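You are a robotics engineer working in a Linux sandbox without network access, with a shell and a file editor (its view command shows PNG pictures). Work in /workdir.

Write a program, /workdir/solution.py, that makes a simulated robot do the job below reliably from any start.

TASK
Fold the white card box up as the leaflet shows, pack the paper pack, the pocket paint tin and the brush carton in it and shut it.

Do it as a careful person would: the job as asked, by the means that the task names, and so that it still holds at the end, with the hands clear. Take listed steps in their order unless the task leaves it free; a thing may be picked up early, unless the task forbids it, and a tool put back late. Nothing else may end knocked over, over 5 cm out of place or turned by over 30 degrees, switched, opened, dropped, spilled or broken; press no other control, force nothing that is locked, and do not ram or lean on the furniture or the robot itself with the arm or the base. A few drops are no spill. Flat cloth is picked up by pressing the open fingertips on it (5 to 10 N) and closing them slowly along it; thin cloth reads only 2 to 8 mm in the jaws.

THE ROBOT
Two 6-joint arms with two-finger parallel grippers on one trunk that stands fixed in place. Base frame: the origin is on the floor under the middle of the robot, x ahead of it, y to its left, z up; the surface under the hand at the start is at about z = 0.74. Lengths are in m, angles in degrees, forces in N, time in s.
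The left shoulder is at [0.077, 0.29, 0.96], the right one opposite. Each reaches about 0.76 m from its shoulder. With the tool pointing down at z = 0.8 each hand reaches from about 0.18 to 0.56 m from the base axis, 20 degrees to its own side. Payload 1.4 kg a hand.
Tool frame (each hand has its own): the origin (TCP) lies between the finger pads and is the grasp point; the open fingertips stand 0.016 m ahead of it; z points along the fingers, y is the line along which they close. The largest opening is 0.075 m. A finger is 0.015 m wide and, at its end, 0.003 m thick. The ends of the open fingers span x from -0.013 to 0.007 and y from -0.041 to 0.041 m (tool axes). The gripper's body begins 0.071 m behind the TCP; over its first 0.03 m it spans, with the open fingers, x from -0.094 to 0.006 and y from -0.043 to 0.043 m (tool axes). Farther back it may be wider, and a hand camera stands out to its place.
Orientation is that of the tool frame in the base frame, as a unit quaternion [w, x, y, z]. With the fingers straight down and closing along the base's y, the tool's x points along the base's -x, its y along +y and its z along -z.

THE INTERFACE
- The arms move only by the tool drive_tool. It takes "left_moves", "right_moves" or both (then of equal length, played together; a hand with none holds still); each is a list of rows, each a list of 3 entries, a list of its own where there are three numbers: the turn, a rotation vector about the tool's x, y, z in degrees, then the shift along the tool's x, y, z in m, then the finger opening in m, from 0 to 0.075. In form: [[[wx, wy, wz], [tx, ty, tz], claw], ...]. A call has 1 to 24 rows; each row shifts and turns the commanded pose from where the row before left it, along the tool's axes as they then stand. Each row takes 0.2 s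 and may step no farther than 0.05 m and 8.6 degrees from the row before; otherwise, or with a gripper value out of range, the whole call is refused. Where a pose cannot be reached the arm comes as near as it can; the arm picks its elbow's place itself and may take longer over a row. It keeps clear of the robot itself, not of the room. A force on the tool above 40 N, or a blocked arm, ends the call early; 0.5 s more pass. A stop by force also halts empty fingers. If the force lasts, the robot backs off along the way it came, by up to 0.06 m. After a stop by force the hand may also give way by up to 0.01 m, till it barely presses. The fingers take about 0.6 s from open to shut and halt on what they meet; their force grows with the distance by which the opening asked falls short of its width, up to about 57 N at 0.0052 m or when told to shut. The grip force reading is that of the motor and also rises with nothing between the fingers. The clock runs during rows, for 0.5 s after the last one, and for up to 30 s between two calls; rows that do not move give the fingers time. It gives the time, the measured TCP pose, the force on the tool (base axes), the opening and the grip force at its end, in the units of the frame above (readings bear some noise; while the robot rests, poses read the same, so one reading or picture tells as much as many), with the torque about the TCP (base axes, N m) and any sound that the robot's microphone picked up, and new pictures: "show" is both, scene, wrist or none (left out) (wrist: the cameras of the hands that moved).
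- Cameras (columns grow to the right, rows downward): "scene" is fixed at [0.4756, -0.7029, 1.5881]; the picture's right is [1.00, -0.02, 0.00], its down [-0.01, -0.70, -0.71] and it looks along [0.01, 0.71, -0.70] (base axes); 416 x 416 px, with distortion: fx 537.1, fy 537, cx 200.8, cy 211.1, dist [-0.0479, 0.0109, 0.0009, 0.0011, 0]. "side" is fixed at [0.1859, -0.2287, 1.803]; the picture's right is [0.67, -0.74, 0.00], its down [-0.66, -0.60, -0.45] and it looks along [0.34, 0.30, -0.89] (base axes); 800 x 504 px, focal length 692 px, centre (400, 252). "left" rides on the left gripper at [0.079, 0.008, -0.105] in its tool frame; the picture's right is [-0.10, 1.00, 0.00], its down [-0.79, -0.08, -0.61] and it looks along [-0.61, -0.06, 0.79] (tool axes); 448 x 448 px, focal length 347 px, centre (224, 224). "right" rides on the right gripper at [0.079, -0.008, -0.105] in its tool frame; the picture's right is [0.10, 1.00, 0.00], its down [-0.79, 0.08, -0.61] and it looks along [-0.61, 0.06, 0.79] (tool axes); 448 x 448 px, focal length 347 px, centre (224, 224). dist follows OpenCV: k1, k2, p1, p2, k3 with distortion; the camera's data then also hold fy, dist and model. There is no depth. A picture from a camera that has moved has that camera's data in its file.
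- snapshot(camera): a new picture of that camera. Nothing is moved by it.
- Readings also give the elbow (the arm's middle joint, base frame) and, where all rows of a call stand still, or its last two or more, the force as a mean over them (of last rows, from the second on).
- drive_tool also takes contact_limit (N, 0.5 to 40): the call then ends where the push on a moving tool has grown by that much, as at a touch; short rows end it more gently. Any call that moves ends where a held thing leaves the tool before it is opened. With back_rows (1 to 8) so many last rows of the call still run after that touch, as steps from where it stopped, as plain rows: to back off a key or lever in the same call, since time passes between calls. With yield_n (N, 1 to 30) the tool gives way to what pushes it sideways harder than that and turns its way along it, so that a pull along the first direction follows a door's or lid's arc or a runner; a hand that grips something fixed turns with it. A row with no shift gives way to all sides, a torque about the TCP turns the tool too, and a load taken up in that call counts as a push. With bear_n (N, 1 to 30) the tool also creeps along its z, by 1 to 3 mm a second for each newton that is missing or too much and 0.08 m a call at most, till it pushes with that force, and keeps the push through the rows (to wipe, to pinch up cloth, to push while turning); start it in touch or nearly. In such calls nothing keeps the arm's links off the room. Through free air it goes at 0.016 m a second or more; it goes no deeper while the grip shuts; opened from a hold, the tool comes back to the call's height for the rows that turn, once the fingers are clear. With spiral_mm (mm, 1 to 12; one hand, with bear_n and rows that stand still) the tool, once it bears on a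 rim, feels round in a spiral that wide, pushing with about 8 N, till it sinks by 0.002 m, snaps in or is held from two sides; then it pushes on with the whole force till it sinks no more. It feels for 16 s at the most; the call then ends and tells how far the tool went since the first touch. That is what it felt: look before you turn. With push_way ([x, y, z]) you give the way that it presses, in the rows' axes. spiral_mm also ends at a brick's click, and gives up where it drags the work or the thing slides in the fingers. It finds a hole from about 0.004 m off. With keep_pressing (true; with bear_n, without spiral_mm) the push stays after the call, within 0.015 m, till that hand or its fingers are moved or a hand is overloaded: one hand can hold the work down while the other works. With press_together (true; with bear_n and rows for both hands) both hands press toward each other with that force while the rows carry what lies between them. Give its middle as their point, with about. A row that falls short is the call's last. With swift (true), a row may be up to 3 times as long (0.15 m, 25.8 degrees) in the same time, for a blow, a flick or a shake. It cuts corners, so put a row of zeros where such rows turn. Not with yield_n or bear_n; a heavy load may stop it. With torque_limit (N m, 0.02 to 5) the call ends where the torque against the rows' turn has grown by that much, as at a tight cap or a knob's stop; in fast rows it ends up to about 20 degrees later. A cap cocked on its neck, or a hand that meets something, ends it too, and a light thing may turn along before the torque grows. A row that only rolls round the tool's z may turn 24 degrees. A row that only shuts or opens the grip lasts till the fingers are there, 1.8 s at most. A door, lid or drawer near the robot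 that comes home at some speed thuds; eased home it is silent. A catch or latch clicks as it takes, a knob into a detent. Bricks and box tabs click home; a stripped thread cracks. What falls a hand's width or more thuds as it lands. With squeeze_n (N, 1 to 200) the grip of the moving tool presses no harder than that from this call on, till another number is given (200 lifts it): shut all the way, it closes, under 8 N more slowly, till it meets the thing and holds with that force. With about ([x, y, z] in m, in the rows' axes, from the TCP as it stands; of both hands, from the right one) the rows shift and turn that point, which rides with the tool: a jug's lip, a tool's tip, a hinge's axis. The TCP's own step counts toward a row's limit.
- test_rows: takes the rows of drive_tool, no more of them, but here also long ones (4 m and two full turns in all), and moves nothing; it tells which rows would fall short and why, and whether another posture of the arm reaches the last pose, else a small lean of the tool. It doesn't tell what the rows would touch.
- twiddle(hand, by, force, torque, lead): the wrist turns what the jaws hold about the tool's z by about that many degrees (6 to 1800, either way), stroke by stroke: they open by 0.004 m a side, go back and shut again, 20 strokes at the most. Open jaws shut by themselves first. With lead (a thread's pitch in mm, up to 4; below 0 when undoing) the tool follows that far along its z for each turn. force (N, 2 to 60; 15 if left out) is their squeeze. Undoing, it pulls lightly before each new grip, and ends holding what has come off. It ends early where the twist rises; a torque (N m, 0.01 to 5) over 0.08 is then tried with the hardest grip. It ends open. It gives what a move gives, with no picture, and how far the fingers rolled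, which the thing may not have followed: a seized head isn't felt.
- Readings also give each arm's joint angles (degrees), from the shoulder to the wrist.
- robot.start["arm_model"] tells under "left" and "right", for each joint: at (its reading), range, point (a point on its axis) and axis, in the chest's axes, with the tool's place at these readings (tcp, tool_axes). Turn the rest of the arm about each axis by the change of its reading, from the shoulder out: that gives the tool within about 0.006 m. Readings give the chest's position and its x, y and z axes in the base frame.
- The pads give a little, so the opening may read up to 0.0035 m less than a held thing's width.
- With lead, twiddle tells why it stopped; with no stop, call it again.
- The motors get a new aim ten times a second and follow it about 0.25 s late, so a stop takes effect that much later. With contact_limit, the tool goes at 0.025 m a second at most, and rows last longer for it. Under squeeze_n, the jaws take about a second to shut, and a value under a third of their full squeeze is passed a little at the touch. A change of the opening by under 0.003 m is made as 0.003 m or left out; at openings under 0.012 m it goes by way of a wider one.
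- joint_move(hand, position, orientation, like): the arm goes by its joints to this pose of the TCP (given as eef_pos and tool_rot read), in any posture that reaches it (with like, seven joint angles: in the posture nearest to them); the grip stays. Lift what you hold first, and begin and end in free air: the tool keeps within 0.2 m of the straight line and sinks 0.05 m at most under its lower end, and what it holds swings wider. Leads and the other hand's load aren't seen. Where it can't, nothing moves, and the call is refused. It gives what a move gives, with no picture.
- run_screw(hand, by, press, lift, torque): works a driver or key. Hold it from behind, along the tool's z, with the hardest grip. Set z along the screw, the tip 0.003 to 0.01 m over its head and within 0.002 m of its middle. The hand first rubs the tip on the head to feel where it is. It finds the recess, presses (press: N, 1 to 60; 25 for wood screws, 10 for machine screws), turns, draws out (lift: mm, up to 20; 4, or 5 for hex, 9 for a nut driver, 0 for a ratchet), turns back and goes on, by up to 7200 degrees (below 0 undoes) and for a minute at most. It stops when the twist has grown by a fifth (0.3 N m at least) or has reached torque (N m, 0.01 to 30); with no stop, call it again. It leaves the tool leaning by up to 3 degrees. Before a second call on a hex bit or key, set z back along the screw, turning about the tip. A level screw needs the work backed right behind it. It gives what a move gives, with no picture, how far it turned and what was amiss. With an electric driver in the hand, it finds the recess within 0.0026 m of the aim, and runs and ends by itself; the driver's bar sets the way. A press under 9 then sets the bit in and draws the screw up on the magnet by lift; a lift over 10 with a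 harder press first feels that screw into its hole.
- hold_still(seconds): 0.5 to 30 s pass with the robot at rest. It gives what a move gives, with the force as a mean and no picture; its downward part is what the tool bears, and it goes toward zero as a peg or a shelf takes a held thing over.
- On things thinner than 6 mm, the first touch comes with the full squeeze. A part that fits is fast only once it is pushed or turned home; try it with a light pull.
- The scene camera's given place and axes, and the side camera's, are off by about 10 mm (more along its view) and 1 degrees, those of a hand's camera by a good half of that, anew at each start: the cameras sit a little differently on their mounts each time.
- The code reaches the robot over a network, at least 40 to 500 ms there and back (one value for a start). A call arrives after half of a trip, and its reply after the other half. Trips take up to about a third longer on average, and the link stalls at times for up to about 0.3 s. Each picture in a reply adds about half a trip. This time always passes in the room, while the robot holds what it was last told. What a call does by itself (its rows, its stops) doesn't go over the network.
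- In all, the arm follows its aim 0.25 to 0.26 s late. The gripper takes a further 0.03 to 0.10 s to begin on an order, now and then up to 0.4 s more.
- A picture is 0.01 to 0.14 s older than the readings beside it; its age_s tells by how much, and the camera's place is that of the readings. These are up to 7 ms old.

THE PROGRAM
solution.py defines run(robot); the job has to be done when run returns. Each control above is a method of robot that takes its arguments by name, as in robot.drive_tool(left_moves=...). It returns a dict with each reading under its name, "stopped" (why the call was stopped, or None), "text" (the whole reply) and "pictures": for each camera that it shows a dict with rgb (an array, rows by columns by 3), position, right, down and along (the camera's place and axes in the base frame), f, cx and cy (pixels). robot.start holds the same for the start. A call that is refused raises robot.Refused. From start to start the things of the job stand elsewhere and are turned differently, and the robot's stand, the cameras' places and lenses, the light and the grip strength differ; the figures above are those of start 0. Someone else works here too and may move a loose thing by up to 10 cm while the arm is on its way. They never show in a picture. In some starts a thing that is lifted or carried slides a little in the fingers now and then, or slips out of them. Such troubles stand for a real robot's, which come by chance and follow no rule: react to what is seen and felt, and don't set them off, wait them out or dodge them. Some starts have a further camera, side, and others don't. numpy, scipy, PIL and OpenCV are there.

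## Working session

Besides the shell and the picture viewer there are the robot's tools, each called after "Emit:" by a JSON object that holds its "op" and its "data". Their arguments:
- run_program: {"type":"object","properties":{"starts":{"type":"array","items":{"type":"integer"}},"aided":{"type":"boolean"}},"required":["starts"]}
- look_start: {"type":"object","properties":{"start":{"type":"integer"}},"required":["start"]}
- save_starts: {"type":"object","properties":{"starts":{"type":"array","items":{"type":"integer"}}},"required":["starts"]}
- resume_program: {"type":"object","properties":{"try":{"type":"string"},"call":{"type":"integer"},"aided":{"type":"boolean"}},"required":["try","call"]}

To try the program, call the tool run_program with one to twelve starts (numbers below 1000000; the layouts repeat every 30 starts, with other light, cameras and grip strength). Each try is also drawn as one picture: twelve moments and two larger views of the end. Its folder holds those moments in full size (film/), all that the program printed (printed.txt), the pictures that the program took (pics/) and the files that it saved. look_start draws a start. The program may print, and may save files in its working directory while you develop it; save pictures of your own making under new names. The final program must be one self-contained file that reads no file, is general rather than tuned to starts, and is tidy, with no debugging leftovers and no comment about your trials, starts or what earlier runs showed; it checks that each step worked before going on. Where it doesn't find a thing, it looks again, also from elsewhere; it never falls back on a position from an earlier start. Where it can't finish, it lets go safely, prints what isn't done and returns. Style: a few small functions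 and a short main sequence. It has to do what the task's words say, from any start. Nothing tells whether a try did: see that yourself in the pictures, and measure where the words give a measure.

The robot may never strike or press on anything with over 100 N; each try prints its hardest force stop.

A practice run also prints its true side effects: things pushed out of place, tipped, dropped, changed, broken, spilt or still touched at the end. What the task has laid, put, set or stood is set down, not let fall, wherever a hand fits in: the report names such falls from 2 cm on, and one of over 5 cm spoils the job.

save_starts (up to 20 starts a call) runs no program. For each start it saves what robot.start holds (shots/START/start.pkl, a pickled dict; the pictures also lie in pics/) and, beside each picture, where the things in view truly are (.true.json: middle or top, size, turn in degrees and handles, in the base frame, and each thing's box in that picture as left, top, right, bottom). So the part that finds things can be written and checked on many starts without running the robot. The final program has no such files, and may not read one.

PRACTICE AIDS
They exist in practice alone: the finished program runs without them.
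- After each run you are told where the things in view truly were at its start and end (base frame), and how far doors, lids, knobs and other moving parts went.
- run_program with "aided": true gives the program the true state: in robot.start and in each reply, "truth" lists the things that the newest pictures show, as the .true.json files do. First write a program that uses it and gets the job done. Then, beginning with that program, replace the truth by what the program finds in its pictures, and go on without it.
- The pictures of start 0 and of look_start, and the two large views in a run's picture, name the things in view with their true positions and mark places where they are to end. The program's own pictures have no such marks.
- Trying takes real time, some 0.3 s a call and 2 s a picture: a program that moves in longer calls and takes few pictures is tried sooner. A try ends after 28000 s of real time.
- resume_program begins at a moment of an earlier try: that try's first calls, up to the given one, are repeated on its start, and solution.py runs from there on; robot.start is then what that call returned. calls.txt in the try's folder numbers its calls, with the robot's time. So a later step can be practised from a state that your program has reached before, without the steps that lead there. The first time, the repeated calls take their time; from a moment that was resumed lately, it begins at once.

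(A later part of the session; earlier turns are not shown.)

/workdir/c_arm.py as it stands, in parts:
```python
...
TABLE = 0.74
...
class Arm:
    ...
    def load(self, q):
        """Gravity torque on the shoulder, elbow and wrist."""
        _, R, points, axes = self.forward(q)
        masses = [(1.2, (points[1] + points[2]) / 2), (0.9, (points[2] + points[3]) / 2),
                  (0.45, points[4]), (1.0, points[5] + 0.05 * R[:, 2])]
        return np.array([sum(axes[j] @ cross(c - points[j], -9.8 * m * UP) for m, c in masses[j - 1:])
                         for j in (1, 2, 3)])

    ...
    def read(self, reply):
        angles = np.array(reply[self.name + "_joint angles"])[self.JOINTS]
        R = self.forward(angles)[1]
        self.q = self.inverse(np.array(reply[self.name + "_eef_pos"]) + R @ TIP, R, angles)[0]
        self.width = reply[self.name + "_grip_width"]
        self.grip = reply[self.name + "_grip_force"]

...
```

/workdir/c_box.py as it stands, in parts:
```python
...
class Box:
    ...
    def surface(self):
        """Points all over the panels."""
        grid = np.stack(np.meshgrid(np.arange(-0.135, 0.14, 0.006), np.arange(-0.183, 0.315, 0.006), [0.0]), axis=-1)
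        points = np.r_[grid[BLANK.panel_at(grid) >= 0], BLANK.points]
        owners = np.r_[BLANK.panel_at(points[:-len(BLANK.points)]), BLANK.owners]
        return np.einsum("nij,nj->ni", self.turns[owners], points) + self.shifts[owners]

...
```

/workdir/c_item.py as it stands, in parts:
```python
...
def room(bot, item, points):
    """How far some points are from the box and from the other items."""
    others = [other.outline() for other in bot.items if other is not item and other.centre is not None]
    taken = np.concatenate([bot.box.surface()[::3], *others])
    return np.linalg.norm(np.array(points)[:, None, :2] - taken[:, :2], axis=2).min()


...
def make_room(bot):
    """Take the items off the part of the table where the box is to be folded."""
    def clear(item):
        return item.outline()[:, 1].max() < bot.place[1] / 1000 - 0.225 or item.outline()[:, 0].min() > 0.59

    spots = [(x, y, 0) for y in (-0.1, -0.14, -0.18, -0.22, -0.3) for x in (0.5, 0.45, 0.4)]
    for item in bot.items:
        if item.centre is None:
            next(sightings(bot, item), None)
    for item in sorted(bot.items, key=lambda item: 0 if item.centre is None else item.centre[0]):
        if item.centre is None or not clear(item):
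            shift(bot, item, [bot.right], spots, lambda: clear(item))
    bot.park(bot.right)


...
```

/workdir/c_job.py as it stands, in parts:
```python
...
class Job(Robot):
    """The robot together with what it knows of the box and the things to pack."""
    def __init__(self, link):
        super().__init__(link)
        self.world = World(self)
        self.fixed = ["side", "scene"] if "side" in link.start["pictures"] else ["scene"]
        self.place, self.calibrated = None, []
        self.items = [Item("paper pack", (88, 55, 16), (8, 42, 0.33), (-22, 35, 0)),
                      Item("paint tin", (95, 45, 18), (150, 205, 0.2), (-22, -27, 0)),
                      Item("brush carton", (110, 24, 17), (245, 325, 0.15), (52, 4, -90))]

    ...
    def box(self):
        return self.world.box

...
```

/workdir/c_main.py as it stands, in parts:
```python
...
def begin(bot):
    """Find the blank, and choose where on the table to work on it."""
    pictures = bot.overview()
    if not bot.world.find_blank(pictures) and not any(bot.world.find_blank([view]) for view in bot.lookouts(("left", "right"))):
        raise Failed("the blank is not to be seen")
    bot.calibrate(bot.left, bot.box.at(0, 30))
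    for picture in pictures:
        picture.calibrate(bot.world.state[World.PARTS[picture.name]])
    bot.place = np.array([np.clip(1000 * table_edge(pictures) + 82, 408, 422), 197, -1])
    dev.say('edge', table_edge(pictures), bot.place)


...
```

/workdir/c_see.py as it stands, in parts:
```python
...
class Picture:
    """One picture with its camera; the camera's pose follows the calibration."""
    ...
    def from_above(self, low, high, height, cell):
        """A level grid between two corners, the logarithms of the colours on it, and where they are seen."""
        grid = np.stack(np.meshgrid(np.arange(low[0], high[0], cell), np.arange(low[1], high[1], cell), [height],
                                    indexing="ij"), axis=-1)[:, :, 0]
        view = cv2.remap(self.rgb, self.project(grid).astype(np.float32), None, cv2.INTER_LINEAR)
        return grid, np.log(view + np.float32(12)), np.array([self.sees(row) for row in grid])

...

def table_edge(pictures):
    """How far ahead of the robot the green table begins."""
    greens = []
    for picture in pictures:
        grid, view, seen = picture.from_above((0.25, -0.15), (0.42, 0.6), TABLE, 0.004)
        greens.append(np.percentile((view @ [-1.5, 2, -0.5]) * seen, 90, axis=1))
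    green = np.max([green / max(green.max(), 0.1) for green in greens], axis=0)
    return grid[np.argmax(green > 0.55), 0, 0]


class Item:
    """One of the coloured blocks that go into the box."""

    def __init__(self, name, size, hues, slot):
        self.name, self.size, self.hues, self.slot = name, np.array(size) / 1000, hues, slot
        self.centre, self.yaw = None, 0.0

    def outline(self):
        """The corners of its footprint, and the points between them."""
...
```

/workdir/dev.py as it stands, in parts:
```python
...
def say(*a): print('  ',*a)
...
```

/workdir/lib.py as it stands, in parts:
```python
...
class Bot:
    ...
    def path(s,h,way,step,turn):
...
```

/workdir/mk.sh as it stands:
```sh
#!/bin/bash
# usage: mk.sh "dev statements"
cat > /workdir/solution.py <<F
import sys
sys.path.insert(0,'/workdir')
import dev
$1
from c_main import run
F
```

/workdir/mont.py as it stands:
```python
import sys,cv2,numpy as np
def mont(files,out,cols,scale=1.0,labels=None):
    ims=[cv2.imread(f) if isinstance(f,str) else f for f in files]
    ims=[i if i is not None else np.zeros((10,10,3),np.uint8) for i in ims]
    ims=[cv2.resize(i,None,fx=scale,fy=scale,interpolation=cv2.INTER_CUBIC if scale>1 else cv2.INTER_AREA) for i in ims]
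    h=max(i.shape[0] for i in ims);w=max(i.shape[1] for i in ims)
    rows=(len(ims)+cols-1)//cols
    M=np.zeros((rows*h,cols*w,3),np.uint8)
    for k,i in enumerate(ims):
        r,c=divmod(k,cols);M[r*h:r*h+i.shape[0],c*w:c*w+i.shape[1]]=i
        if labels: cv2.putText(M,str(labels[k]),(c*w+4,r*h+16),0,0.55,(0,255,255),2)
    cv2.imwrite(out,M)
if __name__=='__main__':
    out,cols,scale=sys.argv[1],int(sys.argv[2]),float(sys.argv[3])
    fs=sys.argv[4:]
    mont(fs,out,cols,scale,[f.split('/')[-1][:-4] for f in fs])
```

View /tmp/m.png

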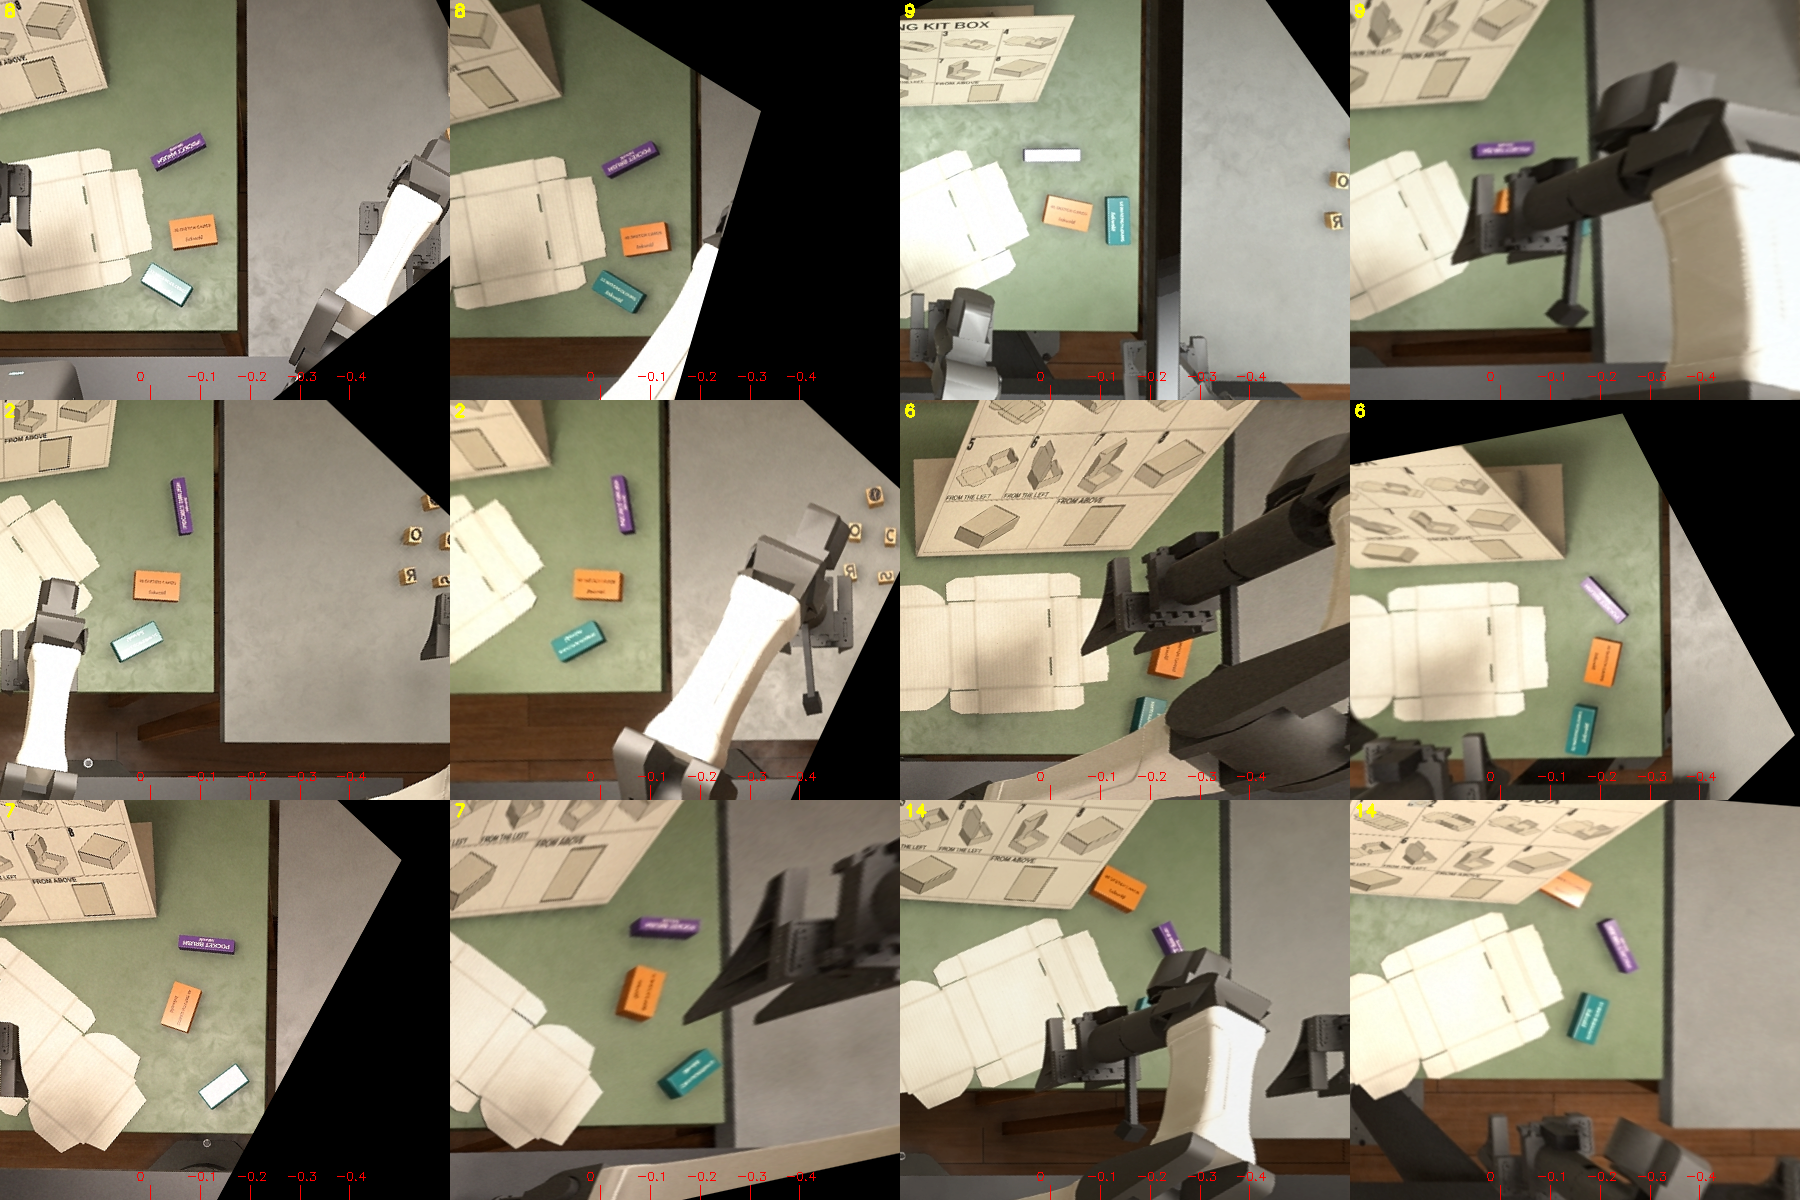

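```bash
cd /workdir && python3 - <<'E'
import re
def sub(f,a,b):
    s=open(f).read();assert s.count(a)==1,(f,a,s.count(a));open(f,'w').write(s.replace(a,b))
s=open('c_see.py').read()
i=s.index('def table_edge');j=s.index('class Item')
s=s[:i]+'''def table_corner(pictures):
    """The near right corner of the green table."""
    green = False
    for picture in pictures:
        grid, view, seen = picture.from_above((0.16, -0.5), (0.7, 0.6), TABLE, 0.004)
        tint = cv2.medianBlur(view @ np.float32([-1.5, 2, -0.5]), 5)
        green = green | seen & (tint > np.percentile(tint[seen], [30, 90]).mean())
    return grid[np.argmax(green.sum(1) > 10), np.argmax(green.sum(0) > 10), :2]


'''+s[j:]
open('c_see.py','w').write(s)
sub('c_main.py','''    bot.place = np.array([np.clip(1000 * table_edge(pictures) + 82, 408, 422), 197, -1])
    dev.say('edge', table_edge(pictures), bot.place)
''','''    near, right = table_corner(pictures)
    bot.place = np.array([np.clip(1000 * near + 82, 408, 422), 197, -1])
    bot.gap = np.linspace([0.2, right - 0.01, TABLE], [0.8, right - 0.01, TABLE], 40)
    dev.say('edge', near, right, bot.place)
''')
sub('c_main.py','"""Find the blank, and choose where on the table to work on it."""','"""Find the blank and the gap to the next table, and choose where to work."""')
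sub('c_job.py','self.place, self.calibrated = None, []','self.place, self.gap, self.calibrated = None, None, []')
sub('c_item.py','"""How far some points are from the box and from the other items."""','"""How far some points are from the box, the other items and the gap between the tables."""')
sub('c_item.py','[bot.box.surface()[::3], *others]','[bot.box.surface()[::3], bot.gap, *others]')
E
cat > x_fb.py <<'E'
import pickle,sys,json,glob,os
from c_job import *
class L:
    def __init__(s,st): s.start=st
for i in sorted(map(int,os.listdir('shots'))):
    st=pickle.load(open(f'shots/{i}/start.pkl','rb'))
    bot=Job(L(st));ps=[Picture(n,st['pictures'][n],bot) for n in ('side','scene')]
    print(i,*[np.round(1000*table_corner(p)).astype(int) for p in (ps[:1],ps[1:])],end=' | ')
E
python3 x_fb.py
```

```text
0 [ 332 -220] [ 324 -256] | 1 [ 216 -224] [ 236 -184] | 2 [ 312 -128] [ 312 -128] | 3 [ 240 -184] [ 216 -192] | 4 [ 188 -276] [ 188 -284] | 5 [ 236 -200] [ 224 -192] | 6 [ 192 -348] [ 180 -328] | 7 [ 232 -236] [ 240 -252] | 8 [ 236 -176] [ 224 -192] | 9 [ 236 -180] [ 232 -148] | 10 [ 236 -248] [ 240 -216] | 11 [ 244 -288] [ 244 -284] | 12 [ 184 -296] [ 192 -224] | 13 [ 292 -172] [ 288 -136] | 14 [ 320 -344] [ 340 -332] | 15 [ 284 -176] [ 288 -148] | 16 [ 236 -176] [ 224 -196] | 17 [ 276 -216] [ 288 -284] | 18 [ 236 -248] [ 224 -208] | 19 [ 232 -224] [ 240 -240] | 20 [ 340 -272] [ 324 -312] | 21 [ 296 -268] [ 284 -324] | 22 [ 336 -336] [ 324 -312] | 23 [ 228 -280] [ 220 -268] | 24 [ 328 -268] [ 340 -284] | 25 [ 348 -316] [ 340 -324] | 26 [ 224 -172] [ 248 -212] | 27 [ 344 -276] [ 344 -320] | 28 [ 236 -192] [ 248 -108] | 29 [ 228 -188] [ 232 -200] | 
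```

```bash
cd /workdir && sed -i 's/for y in (-0.1, -0.14, -0.18, -0.22, -0.3) for x/for y in np.linspace(-0.1, -0.34, 7) for x/' c_item.py && grep -n "spots = " c_item.py && ./mk.sh "" && cat sm2.py sm.py
```

```text
187:    spots = [(x, y, 0) for y in np.linspace(-0.1, -0.34, 7) for x in (0.5, 0.45, 0.4)]
import sys,re,glob
for d in sorted(glob.glob('runs/%s_*'%sys.argv[1])):
    print('##',d[5:]);cur='';shown=None
    for l in open(d+'/log.txt').read().split('\n'):
        if l.startswith('=='): m=re.match(r'== (.*) t=(\d+) real=(\d+) saved at (\d+)',l);cur='@%s %s'%(m[4],m[1])
        elif re.search(r'Trouble|Not done|STOP(?!.*left the tool)|  ! (?!.*heard: click)|NOT FOUND|Traceback|Error|at limit.* 0\.00[3-9]',l):
            if shown!=cur: print(cur);shown=cur
            print('    ',l.strip()[:130])
    t=open(d+'/printed.txt').read().strip()
    if t: print(t[-700:])
import sys,re,glob
for d in sorted(glob.glob('runs/%s_*'%sys.argv[1])):
    print('##',d[5:]);L=open(d+'/log.txt').read().split('\n');cur=None;cnt={};last=''
    def flush():
        if cur: print(cur,' '.join('%s×%d'%x if x[1]>1 else x[0] for x in cnt.items()),'>',last)
    for l in L:
        if l.startswith('=='):
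            flush();m=re.match(r'== (.*) t=(\d+) real=(\d+) saved at (\d+)',l);cur='@%s %s:'%(m[4],re.sub(r'^\w+ (in )?the ','',m[1]));cnt={};last=''
        elif re.search(r'Trouble|Not done|STOP(?!.*left the tool)|  ! |NOT FOUND|Traceback|Error|at limit.* 0\.00[3-9]|The box is',l): print('    ',l.strip()[:150])
        else:
            m=re.match(r'\s*\d* ?(prise|pinched|carried|bent|crushed|turned|squeezed|wiggle|pressed|towed|picked|set down)',l)
            if m: cnt[m[1]]=cnt.get(m[1],0)+1
            if ' see ' in l or ' found ' in l: last=l.split(' ',2)[2]
    flush()
    t=open(d+'/printed.txt').read().strip()
    if t: print(t[-700:])
```

Emit:
{"op": "run_program", "data": {"starts": [217,218,211], "aided": true}}

```text
start 217: the program ran to its end; ended at 1351 s after 651 calls; force stops 0; side effects: none; picture: runs/117_start217/film.png
truly, at the start (base frame, m): white card box middle [0.442, 0.29, 0.741], turned 141.0 degrees; paper pack middle [0.483, -0.062, 0.748], turned 162.0 degrees; white card box inside top [0.441, 0.289, 0.743], turned 141.0 degrees; pocket paint tin middle [0.327, -0.148, 0.749], turned 128.0 degrees; brush carton middle [0.609, -0.11, 0.748], turned 85.0 degrees; white card box right back ear middle [0.292, 0.281, 0.741], turned to 0.0 degrees (shut 90.0, open 0.0); white card box right lid wing middle [0.237, 0.197, 0.741], turned to 0.0 degrees (shut 90.0, open 0.0); white card box back wall middle [0.379, 0.211, 0.741], turned to -0.0 degrees (shut 90.0, open 0.0); white card box lid middle [0.318, 0.136, 0.741], turned to 0.0 degrees (shut 90.0, open 0.0); white card box right side middle [0.355, 0.36, 0.741], turned to 0.0 degrees (shut 90.0, open 0.0); white card box lid flap middle [0.261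, 0.064, 0.741], turned to 0.0 degrees (shut 90.0, open 0.0); white card box left back ear middle [0.466, 0.142, 0.741], turned to 0.0 degrees (shut 90.0, open 0.0); white card box left lid wing middle [0.395, 0.07, 0.741], turned to 0.0 degrees (shut 90.0, open 0.0); white card box left side middle [0.529, 0.22, 0.741], turned to -0.0 degrees (shut 90.0, open 0.0); white card box right front ear middle [0.42, 0.44, 0.741], turned to -0.0 degrees (shut 90.0, open 0.0); white card box front wall middle [0.506, 0.37, 0.741], turned to -0.0 degrees (shut 90.0, open 0.0)
truly, at the end (base frame, m): white card box middle [0.391, 0.151, 0.741], turned 0.0 degrees; pocket paint tin middle [0.367, 0.125, 0.752], turned -179.0 degrees; brush carton middle [0.442, 0.155, 0.751], turned -90.0 degrees; brass thumb nut middle [0.319, 0.7, 0.746], turned -90.0 degrees; white card box left back ear middle [0.332, 0.224, 0.767], turned to 89.8 degrees (shut 90.0, open 0.0); white card box back wall middle [0.39, 0.228, 0.767], turned to 90.2 degrees (shut 90.0, open 0.0); brass thumb nut middle [0.319, 0.76, 0.746], turned -90.0 degrees; white page block middle [0.484, 0.666, 0.801], turned 0.0 degrees; white card box left lid wing middle [0.308, 0.153, 0.769], turned to 87.9 degrees (shut 90.0, open 0.0); white card box left side middle [0.304, 0.151, 0.767], turned to 89.5 degrees (shut 90.0, open 0.0); white card box right back ear middle [0.449, 0.225, 0.767], turned to 89.8 degrees (shut 90.0, open 0.0); blue divider middle [0.49, 0.711, 0.801], turned 0.0 degrees; white card box lid middle [0.391, 0.156, 0.788], turned to 92.4 degrees (shut 90.0, open 0.0); slotted block middle [0.484, 0.71, 0.753], turned -90.0 degrees
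truly, parts that move: white card box right back ear turns from 90 (shut) to 0 (open) degrees: 0 at the start, -8.8 to 164 on the way, 89.8 at the end; white card box right lid wing turns from 90 (shut) to 0 (open) degrees: 0 at the start, 0 to 155.8 on the way, 88 at the end; white card box back wall turns from 90 (shut) to 0 (open) degrees: -0 at the start, -1.1 to 90.5 on the way, 90.2 at the end; white card box lid turns from 90 (shut) to 0 (open) degrees: 0 at the start, -1 to 92.4 on the way, 92.4 at the end; white card box right side turns from 90 (shut) to 0 (open) degrees: 0 at the start, 0 to 138.8 on the way, 89.5 at the end; white card box lid flap turns from 90 (shut) to 0 (open) degrees: 0 at the start, 0 to 110.1 on the way, 87.9 at the end; white card box left back ear turns from 90 (shut) to 0 (open) degrees: 0 at the start, -1.3 to 160 on the way, 89.8 at the end; white card box left lid wing turns from 90 (shut) to 0 (open) degrees: 0 at the start, 0 to 150.6 on the way, 87.9 at the end

start 218: the program ran to its end; ended at 1306 s after 668 calls; force stops 1, the hardest at 40 N; side effects: none; picture: runs/117_start218/film.png
truly, at the start (base frame, m): white card box middle [0.443, 0.182, 0.741], turned 10.0 degrees; paper pack middle [0.426, -0.094, 0.748], turned -82.0 degrees; white card box inside top [0.442, 0.183, 0.743], turned 10.0 degrees; pocket paint tin middle [0.323, -0.041, 0.749], turned -122.0 degrees; brush carton middle [0.584, -0.065, 0.748], turned 116.0 degrees; white card box left side middle [0.333, 0.162, 0.741], turned to 0.0 degrees (shut 90.0, open 0.0); white card box left front ear middle [0.351, 0.061, 0.741], turned to -0.0 degrees (shut 90.0, open 0.0); white card box left back ear middle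 [0.315, 0.262, 0.741], turned to 0.0 degrees (shut 90.0, open 0.0); white card box inner wall middle [0.47, 0.026, 0.741], turned to 0.0 degrees (shut 90.0, open 0.0); white card box front wall middle [0.46, 0.081, 0.741], turned to -0.0 degrees (shut 90.0, open 0.0); white card box wall top middle [0.465, 0.054, 0.741], turned to -0.0 degrees (shut 90.0, open 0.0); white card box back wall middle [0.425, 0.282, 0.741], turned to -0.0 degrees (shut 90.0, open 0.0); white card box left lid wing middle [0.308, 0.362, 0.741], turned to 0.0 degrees (shut 90.0, open 0.0); white card box right side middle [0.553, 0.201, 0.741], turned to 0.0 degrees (shut 90.0, open 0.0); white card box lid middle [0.408, 0.377, 0.741], turned to 0.0 degrees (shut 90.0, open 0.0); white card box right front ear middle [0.57, 0.1, 0.741], turned to -0.0 degrees (shut 90.0, open 0.0)
truly, at the end (base frame, m): white card box middle [0.412, 0.149, 0.741], turned 0.0 degrees; pocket paint tin middle [0.389, 0.122, 0.752], turned -179.0 degrees; brush carton middle [0.461, 0.15, 0.751], turned -90.0 degrees; white card box left back ear middle [0.353, 0.222, 0.767], turned to 89.4 degrees (shut 90.0, open 0.0); brass thumb nut middle [0.319, 0.75, 0.746], turned -90.0 degrees; white card box back wall middle [0.412, 0.226, 0.767], turned to 87.4 degrees (shut 90.0, open 0.0); white card box left lid wing middle [0.329, 0.152, 0.774], turned to 87.8 degrees (shut 90.0, open 0.0); white page block middle [0.484, 0.716, 0.801], turned 0.0 degrees; white card box left side middle [0.325, 0.149, 0.767], turned to 89.5 degrees (shut 90.0, open 0.0); white card box right back ear middle [0.47, 0.222, 0.767], turned to 89.4 degrees (shut 90.0, open 0.0); white card box lid middle [0.412, 0.156, 0.793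], turned to 91.7 degrees (shut 90.0, open 0.0); blue divider middle [0.49, 0.761, 0.801], turned 0.0 degrees
truly, parts that move: white card box left side turns from 90 (shut) to 0 (open) degrees: 0 at the start, 0 to 136.5 on the way, 89.5 at the end; white card box left front ear turns from 90 (shut) to 0 (open) degrees: -0 at the start, -4 to 154 on the way, 89.6 at the end; white card box left back ear turns from 90 (shut) to 0 (open) degrees: 0 at the start, -3.9 to 160.3 on the way, 89.4 at the end; white card box inner wall turns from 90 (shut) to 0 (open) degrees: 0 at the start, 0 to 122.8 on the way, 101.6 at the end; white card box front wall turns from 90 (shut) to 0 (open) degrees: -0 at the start, -2.5 to 91 on the way, 89.6 at the end; white card box wall top turns from 90 (shut) to 0 (open) degrees: -0 at the start, -0.1 to 82.8 on the way, 77.4 at the end; white card box back wall turns from 90 (shut) to 0 (open) degrees: -0 at the start, -1.3 to 90.5 on the way, 87.4 at the end; white card box left lid wing turns from 90 (shut) to 0 (open) degrees: 0 at the start, 0 to 150 on the way, 87.8 at the end

start 211: the program ran to its end; ended at 1331 s after 572 calls; force stops 1, the hardest at 40 N; side effects: none; picture: runs/117_start211/film.png
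truly, at the start (base frame, m): white card box middle [0.436, 0.172, 0.741], turned 2.0 degrees; paper pack middle [0.46, -0.147, 0.748], turned -83.0 degrees; white card box inside top [0.436, 0.174, 0.743], turned 2.0 degrees; pocket paint tin middle [0.348, -0.155, 0.749], turned -93.0 degrees; brush carton middle [0.58, -0.144, 0.748], turned 17.0 degrees; white card box left side middle [0.325, 0.169, 0.741], turned to 0.0 degrees (shut 90.0, open 0.0); white card box left front ear middle [0.328, 0.066, 0.741], turned to -0.0 degrees (shut 90.0, open 0.0); white card box front wall middle [0.439, 0.07, 0.741], turned to -0.0 degrees (shut 90.0, open 0.0); white card box left back ear middle [0.322, 0.27, 0.741], turned to 0.0 degrees (shut 90.0, open 0.0); white card box wall top middle [0.44, 0.042, 0.741], turned to -0.0 degrees (shut 90.0, open 0.0); white card box inner wall middle [0.441, 0.014, 0.741], turned to -0.0 degrees (shut 90.0, open 0.0); white card box back wall middle [0.433, 0.274, 0.741], turned to -0.0 degrees (shut 90.0, open 0.0); white card box right side middle [0.548, 0.176, 0.741], turned to 0.0 degrees (shut 90.0, open 0.0); white card box right front ear middle [0.551, 0.073, 0.741], turned to -0.0 degrees (shut 90.0, open 0.0); white card box left lid wing middle [0.329, 0.37, 0.741], turned to 0.0 degrees (shut 90.0, open 0.0); white card box lid middle [0.43, 0.37, 0.741], turned to 0.0 degrees (shut 90.0, open 0.0)
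truly, at the end (base frame, m): white card box middle [0.405, 0.139, 0.741], turned 0.0 degrees; paper pack middle [0.383, 0.173, 0.751], turned -179.0 degrees; white card box inside top [0.405, 0.141, 0.743], turned 0.0 degrees; pocket paint tin middle [0.383, 0.113, 0.752], turned -179.0 degrees; brush carton middle [0.455, 0.144, 0.751], turned -90.0 degrees; brass thumb nut middle [0.319, 0.7, 0.746], turned -90.0 degrees; white card box left back ear middle [0.347, 0.212, 0.767], turned to 89.8 degrees (shut 90.0, open 0.0); brass thumb nut middle [0.319, 0.76, 0.746], turned -90.0 degrees; white page block middle [0.484, 0.666, 0.801], turned 0.0 degrees; white card box back wall middle [0.405, 0.215, 0.767], turned to 90.3 degrees (shut 90.0, open 0.0); blue divider middle [0.49, 0.711, 0.801], turned 0.0 degrees; white card box left lid wing middle [0.323, 0.142, 0.769], turned to 87.9 degrees (shut 90.0, open 0.0); white card box left side middle [0.319, 0.139, 0.767], turned to 89.5 degrees (shut 90.0, open 0.0); white card box right back ear middle [0.464, 0.212, 0.767], turned to 89.9 degrees (shut 90.0, open 0.0); slotted block middle [0.484, 0.71, 0.753], turned -90.0 degrees; white card box lid middle [0.405, 0.144, 0.788], turned to 92.3 degrees (shut 90.0, open 0.0)
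truly, parts that move: white card box left side turns from 90 (shut) to 0 (open) degrees: 0 at the start, 0 to 138.3 on the way, 89.5 at the end; white card box left front ear turns from 90 (shut) to 0 (open) degrees: -0 at the start, -7.7 to 153.8 on the way, 89.6 at the end; white card box front wall turns from 90 (shut) to 0 (open) degrees: -0 at the start, -1.4 to 91.2 on the way, 89.5 at the end; white card box left back ear turns from 90 (shut) to 0 (open) degrees: 0 at the start, -7.7 to 160.1 on the way, 89.8 at the end; white card box wall top turns from 90 (shut) to 0 (open) degrees: -0 at the start, -0.1 to 85.3 on the way, 79.8 at the end; white card box inner wall turns from 90 (shut) to 0 (open) degrees: -0 at the start, -0 to 123.5 on the way, 99.2 at the end; white card box back wall turns from 90 (shut) to 0 (open) degrees: -0 at the start, -1 to 90.5 on the way, 90.3 at the end; white card box right side turns from 90 (shut) to 0 (open) degrees: 0 at the start, 0 to 141.3 on the way, 89.5 at the end
```

```bash
cd /workdir; python3 sm2.py 117; grep -h edge runs/117_start*/log.txt; awk '$2>1280' runs/116_start217/calls.txt | awk '{printf "%s:%s%s ",$1,$2,($4=="drive_tool"?"":"("$4")")}'; echo; sed -n '/== shut/,$p' runs/117_start217/log.txt | cut -c1-150;  awk '$1>612' runs/117_start217/calls.txt | awk '{printf "%s:%s%s ",$1,$2,($4=="drive_tool"?"":"("$4")")}'
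```

```text
## 117_start211
@113 fold the left side
     STOP 119 stopped in row 3 (left hand): the force on the tool passed its limit at 40 N (the readings are from after the
@528 shut the box
     ! 535 right hand out of reach, approached as far as the arm can: row 4 (row 4: the arm would meet the robot's body; short by 0.032
## 117_start217
@380 fold the wings and flap
     ! 386 right hand out of reach, approached as far as the arm can: row 4 (row 4: the arm would meet the robot's body; short by 0.018
@607 shut the box
     ! 614 right hand out of reach, approached as far as the arm can: row 4 (row 4: the arm would meet the robot's body; short by 0.031
## 117_start218
@524 pack the paper pack
     STOP 536 stopped in row 8 (right hand): the force on the tool passed its limit at 40 N (the readings are from after the
   edge 0.24000000000000007 -0.23199999999999976 [408. 197.  -1.]
   edge 0.24800000000000008 -0.22399999999999975 [408. 197.  -1.]
   edge 0.22000000000000006 -0.18399999999999972 [408. 197.  -1.]
608:1281.9 609:1284.3 610:1286.1 611:1288.0 612:1289.8 613:1295.0 614:1299.9 615:1300.2(snapshot) 616:1303.2 617:1304.4 618:1306.7 619:1311.9 620:1312.2(snapshot) 621:1312.7(snapshot) 622:1314.2(snapshot) 623:1315.6 624:1318.3 625:1320.2 626:1322.0 627:1323.6 628:1323.9(snapshot) 629:1329.9 630:1335.6 631:1337.0 632:1337.4(snapshot) 633:1337.9(snapshot) 634:1342.0 635:1343.6 636:1346.2 637:1351.5 638:1351.9(snapshot) 639:1352.3(snapshot) 640:1358.5 641:1362.8 642:1367.3 643:1368.7 644:1372.7 645:1374.5 646:1380.2 647:1383.4 648:1385.7 649:1391.3 650:1392.4(joint_move) 651:1398.1 652:1400.8 653:1403.4 654:1406.2 655:1406.6(snapshot) 656:1408.8 657:1410.4 658:1411.6 659:1413.3 660:1414.6 661:1418.9 662:1422.0 663:1424.0 664:1426.0 665:1429.7 666:1432.7 667:1434.4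 668:1438.3 669:1438.6(snapshot) 670:1439.1(snapshot) 671:1439.6(snapshot) 672:1450.5 673:1452.2 674:1457.5 675:1459.1 676:1460.7 677:1463.4 678:1463.7(snapshot) 679:1464.1(snapshot) 680:1466.9 681:1473.5 682:1475.2 683:1476.8 684:1478.4 685:1481.0 686:1481.4(snapshot) 687:1481.9(snapshot) 688:1484.7 689:1491.7 690:1493.3 
== shut the box t=1227 real=1180 saved at 607
612 see at 406 202 -1 [0.5 0.7] | -13 9 1 t0
  ! 614 right hand out of reach, approached as far as the arm can: row 4 (row 4: the arm would meet the robot's body; short by 0.031 m and 5.0 degrees
614 clamp r(-62,-72,24)F(-0,-0,-9)g9 inner=99 | -13 9 1 t0
615 carried r(-61,-132,31)F(1,1,-4)g9  | -16 -49 2 t1
618 see at 404 145 0  | -14 8 1 t1
619 pinched l(80,231,20)F(0,0,-5)g2  | -14 9 2 t1
620 lifted l(87,156,134)F(-1,-2,2)g2 lid=13 | -10 3 1 t0
627 corner l(20,39,176)F(-0,0,-4)g43 flap=88 LB=90 | -14 2 2 t1
      back? -1 lid 11 flap 88 LW 85 RW 88
633 notch l(19,56,56)F(1,-1,-0)g60 r(10,-121,119)F(-1,1,-1)g0 back=90 lid=62 flap=59 top=79 | -14 7 1 t0
      back 90 lid 62 flap 59 LW 87 RW 88
saved at 633
   lid 154.0 1.812866
636 push l(18,55,55)F(0,-1,-0)g60 r(7,-77,89)F(2,4,-3)g0 flap=73 | -14 7 1 t0
637 push l(17,55,54)F(0,-1,-1)g60 r(7,-72,82)F(1,6,-3)g0 lid=66 flap=86 | -14 7 1 t0
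638 push l(17,54,54)F(0,-1,-0)g60 r(6,-64,77)F(1,6,-2)g0 flap=103 | -14 7 1 t0
639 push l(17,54,54)F(0,-1,-0)g60 r(7,-60,74)F(1,6,-1)g0 flap=110 | -14 7 1 t0
640 down l(17,52,49)F(0,-2,-14)g56 r(2,-69,55)F(0,4,1)g0 lid=84 flap=98 | -14 7 1 t0
      back 90 lid 84 flap 98 LW? 87 RW 88
642 pressed l(17,55,43)F(0,0,-20)g57 r(11,-120,99)F(-2,-3,2)g0 lid=92 flap=88 | -14 9 1 t0
   showing 0.0
   scores 30.0 [22. 10. 23. 25. 72.]
   scores 84.0 [ 71.  64.  86. 105. 126.]
650 see back 94/90 lid 89/92 at 403 146 -1  | -12 5 1 t0
      back 90 lid 92 flap 88 LW 88 RW 88
The box is folded, packed and shut.
613:1246.5 614:1248.2 615:1250.8 616:1256.0 617:1256.3(snapshot) 618:1256.8(snapshot) 619:1261.5 620:1265.8 621:1270.3 622:1271.7 623:1275.7 624:1277.6 625:1283.2 626:1286.4 627:1288.7 628:1294.1 629:1295.2(joint_move) 630:1300.9 631:1303.6 632:1305.6 633:1308.4 634:1308.7(snapshot) 635:1310.9 636:1312.5 637:1313.8 638:1315.2 639:1316.5 640:1320.7 641:1323.7 642:1325.7 643:1327.8 644:1331.5 645:1334.4 646:1336.0 647:1339.9 648:1340.2(snapshot) 649:1340.6(snapshot) 650:1341.1(snapshot) 651:1350.4 
```

```bash
cd /workdir && grep -B8 -A8 "STOP 119" runs/117_start211/log.txt | cut -c1-150; grep -B8 -A8 "STOP 536" runs/117_start218/log.txt | cut -c1-150; cat > solution.py <<'E'
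import sys
sys.path.insert(0,'/workdir')
def run(robot):
    print(robot.start['text'][:900])
    T={}
    for c in ('side','scene','left','right'):
        r=robot.snapshot(camera=c)
        for t in r.get('truth') or []: T[t['name']]=t
    for k,t in T.items():
        if 'card box' in k: print(k[15:],t.get('now',(t.get('centre'),t.get('yaw'),t.get('tilt'))),end='; ')
E
cp solution.py t_probe.py
```

```text
93 see R 30/30 at 406 198 0  | -1 6 1 t0
96 pinched 21 gf51 l(85,30,29)F(0,-1,1)g2 L=48 R=89 | -3 8 1 t0
98 bent 130 l(67,29,23)F(0,-0,1)g2 R=129 | -3 6 1 t0
103 see R 71/72 at 404 197 0  | -0 7 1 t0
107 crushed 29 gf4 l(41,36,6)F(1,0,-27)g33 R=141 RF=-14 RB=-14 | -2 7 1 t0
113 see R 81/82 at 403 197 0  | -1 7 1 t0
== fold the left side t=243 real=167 saved at 113
117 see L 48/47 at 403 197 0  | -1 7 1 t0
  STOP 119 stopped in row 3 (left hand): the force on the tool passed its limit at 40 N (the readings are from after the 
120 pinched 30 gf11 l(-87,26,14)F(-1,-0,-1)g3 L=85 R=81 RF=0 RB=0 | 2 6 1 t0
122 bent 130 l(-74,29,15)F(1,1,1)g3 L=129 | 6 6 1 t0
128 see L 72/72 at 400 200 1  | -1 6 0 t0
132 crushed 31 gf2 l(-52,32,12)F(0,1,-24)g33 L=138 LF=-8 LB=-8 | -1 6 0 t0
138 see L 80/80 at 401 200 1  | -0 6 0 t0
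== fold the left back ear t=302 real=213 saved at 138
146 see at 402 201 1  | -1 6 0 t0
148 ear l(-88,116,25)F(-0,0,-2)g2 L=90 LF=-0 LB=0 | -2 6 1 t0
== pack the paper pack t=985 real=1023 saved at 524
527 paper pack found 416 -96 99 score 1.85 | 10 2 -1 z8 t0
   floor 15.9
528 picked gf0 r(26,-289,16)F(3,-1,-10)g74 top=80 flap=60 | 11 -1 -1 t0
531 paper pack found 416 -94 99 score 1.85 | 10 -0 -1 z8 t0
   floor 15.3
532 picked gf0 r(28,-285,15)F(2,-0,-11)g74  | 11 -1 -1 t0
535 paper pack found 416 -94 99 score 1.84 | 10 -0 -1 z8 t0
  STOP 536 stopped in row 8 (right hand): the force on the tool passed its limit at 40 N (the readings are from after the
   floor 1.3
538 picked gf12 r(30,-283,9)F(-0,0,1)g55  | 11 -1 -1 t0
540 set down r(7,-172,10)F(-0,2,-7)g55  | 11 -1 -1 t0
547 paper pack found 400 13 0 score 1.87 | 9 -0 -1 z8 t0
   floor 1.2
550 picked gf22 l(11,-178,10)F(0,0,2)g54  | 11 -1 -1 t0
553 see at 395 189 -2  | 11 -0 -1 t0
554 slid 4 l(-25,33,76)F(0,0,1)g55  | 11 -0 -1 t0
```

Emit:
{"op": "resume_program", "data": {"try": "116_start217", "call": 648, "aided": true}}

```text
start 217: the program ran to its end; ended at 1388 s after 4 calls; force stops 1, the hardest at 40 N; side effects: kit box front is still touched; kit box inner is still touched; kit box lid is still touched; kit box flap is still touched; picture: runs/118_start217/film.png
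truly, at the start (base frame, m): white card box middle [0.442, 0.29, 0.741], turned 141.0 degrees; paper pack middle [0.483, -0.062, 0.748], turned 162.0 degrees; white card box inside top [0.441, 0.289, 0.743], turned 141.0 degrees; pocket paint tin middle [0.327, -0.148, 0.749], turned 128.0 degrees; brush carton middle [0.609, -0.11, 0.748], turned 85.0 degrees; white card box right back ear middle [0.292, 0.281, 0.741], turned to 0.0 degrees (shut 90.0, open 0.0); white card box right lid wing middle [0.237, 0.197, 0.741], turned to 0.0 degrees (shut 90.0, open 0.0); white card box back wall middle [0.379, 0.211, 0.741], turned to -0.0 degrees (shut 90.0, open 0.0); white card box lid middle [0.318, 0.136, 0.741], turned to 0.0 degrees (shut 90.0, open 0.0); white card box right side middle [0.355, 0.36, 0.741], turned to 0.0 degrees (shut 90.0, open 0.0); white card box lid flap middle [0.261, 0.064, 0.741], turned to 0.0 degrees (shut 90.0, open 0.0); white card box left back ear middle [0.466, 0.142, 0.741], turned to 0.0 degrees (shut 90.0, open 0.0); white card box left lid wing middle [0.395, 0.07, 0.741], turned to 0.0 degrees (shut 90.0, open 0.0); white card box left side middle [0.529, 0.22, 0.741], turned to -0.0 degrees (shut 90.0, open 0.0); white card box right front ear middle [0.42, 0.44, 0.741], turned to -0.0 degrees (shut 90.0, open 0.0); white card box front wall middle [0.506, 0.37, 0.741], turned to -0.0 degrees (shut 90.0, open 0.0)
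truly, at the end (base frame, m): white card box middle [0.396, 0.134, 0.746], turned 1.0 degrees; paper pack middle [0.372, 0.173, 0.754], turned -180.0 degrees; pocket paint tin middle [0.374, 0.11, 0.757], turned -179.0 degrees; brush carton middle [0.446, 0.142, 0.755], turned -90.0 degrees; white card box left front ear middle [0.34, 0.06, 0.775], turned to 89.6 degrees (shut 90.0, open 0.0); white card box lid flap middle [0.396, 0.204, 0.95], turned to 6.2 degrees (shut 90.0, open 0.0); white card box inner wall middle [0.398, 0.064, 0.775], turned to 94.3 degrees (shut 90.0, open 0.0); white card box front wall middle [0.398, 0.058, 0.774], turned to 89.5 degrees (shut 90.0, open 0.0); white card box wall top middle [0.398, 0.062, 0.799], turned to 86.3 degrees (shut 90.0, open 0.0); white card box left side middle [0.309, 0.133, 0.771], turned to 89.0 degrees (shut 90.0, open 0.0); white card box lid middle [0.395, 0.219, 0.859], turned to 31.4 degrees (shut 90.0, open 0.0); white card box right lid wing middle [0.479, 0.201, 0.859], turned to 87.0 degrees (shut 90.0, open 0.0); white card box left lid wing middle [0.314, 0.198, 0.86], turned to 91.8 degrees (shut 90.0, open 0.0); white card box left back ear middle [0.336, 0.207, 0.768], turned to 90.1 degrees (shut 90.0, open 0.0); white card box right side middle [0.483, 0.136, 0.77], turned to 89.1 degrees (shut 90.0, open 0.0); white card box back wall middle [0.395, 0.22, 0.765], turned to 69.6 degrees (shut 90.0, open 0.0)
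truly, parts that move: white card box right back ear turns from 90 (shut) to 0 (open) degrees: 0 at the start, -7.8 to 163.2 on the way, 91.2 at the end; white card box right lid wing turns from 90 (shut) to 0 (open) degrees: 0 at the start, 0 to 154 on the way, 87 at the end; white card box back wall turns from 90 (shut) to 0 (open) degrees: -0 at the start, -1.9 to 77.9 on the way, 69.6 at the end; white card box lid turns from 90 (shut) to 0 (open) degrees: 0 at the start, -2.5 to 31.4 on the way, 31.4 at the end; white card box right side turns from 90 (shut) to 0 (open) degrees: 0 at the start, 0 to 138.3 on the way, 89.1 at the end; white card box lid flap turns from 90 (shut) to 0 (open) degrees: 0 at the start, 0 to 104.3 on the way, 6.2 at the end; white card box left back ear turns from 90 (shut) to 0 (open) degrees: 0 at the start, -0.1 to 159.8 on the way, 90.1 at the end; white card box left lid wing turns from 90 (shut) to 0 (open) degrees: 0 at the start, 0 to 157.9 on the way, 91.8 at the end
time: 1385.7
left_eef_pos: [0.4238, 0.2027, 0.9467]
left_tool_rot: [0.1, -0.085, 0.911, -0.39]
left_ft_force: [-2.5, 1.3, 7.7]
left_wrist_torque: [0.03, -0.14, -0.06]
left_grip_width: 0.0439
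left_grip_force: 4.6
left_joint angles: [-4.4, 18.6, 0.0, 102.4, 42.8, 44.8, 13.0]
left_elbow: [0.1639, 0.308, 1.21]
right_eef_pos: [0.3283, 0.0675, 0.7922]
right_tool_rot: [0.271, -0.008, 0.962, 0.01]
right_ft_force: [2.0, 2.6, -4.9]
right_wrist_torque: [-0.56, 0.3, -0.1]
right_grip_width: 0.009
right_grip_force: 54.0
right_joint angles: [59.0, 39.7, 0.0, 96.7, 24.8, 115.8, 53.6]
right_elbow: [0.1571, -0.138, 1.1629]
left joints allow a turn about the tool's z of: [130.0, -110.0]
chest position: [-0.0001, -0.0, 0.9598]
chest axes: [[1.0, 0.0, 0.0001], [0.0, 1.0, 0.0], [-0.0001, 0.0, 1.0]]
stops so far: 1, the hardest at 40 N
 ([0.396, 0.133, 0.746], 1.0, 3); inside (None, 1.0, None); left front ear 89.6; lid flap 6.8; inner wall 94.3; front wall 89.5; wall top 86.3; left side 89.0; lid 25.1; right lid wing 87.0; right front ear 89.6; left lid wing 91.8; left back ear 90.1; back wall 74.9; right side 89.1; right back ear 91.2;
```

```bash
cd /workdir && ls runs/118_start217/pics | grep png | tail -8; ls runs/118_start217/film | tail -14; python3 mont.py /tmp/m.png 2 1.0 $(ls runs/118_start217/pics/*.png | tail -4)
```

```text
711_side.png
712_scene.png
713_left.png
714_right.png
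00_0s.png
01_55s.png
02_91s.png
03_154s.png
04_229s.png
05_362s.png
06_506s.png
07_732s.png
08_856s.png
09_1065s.png
10_1250s.png
11_1388s.png
```

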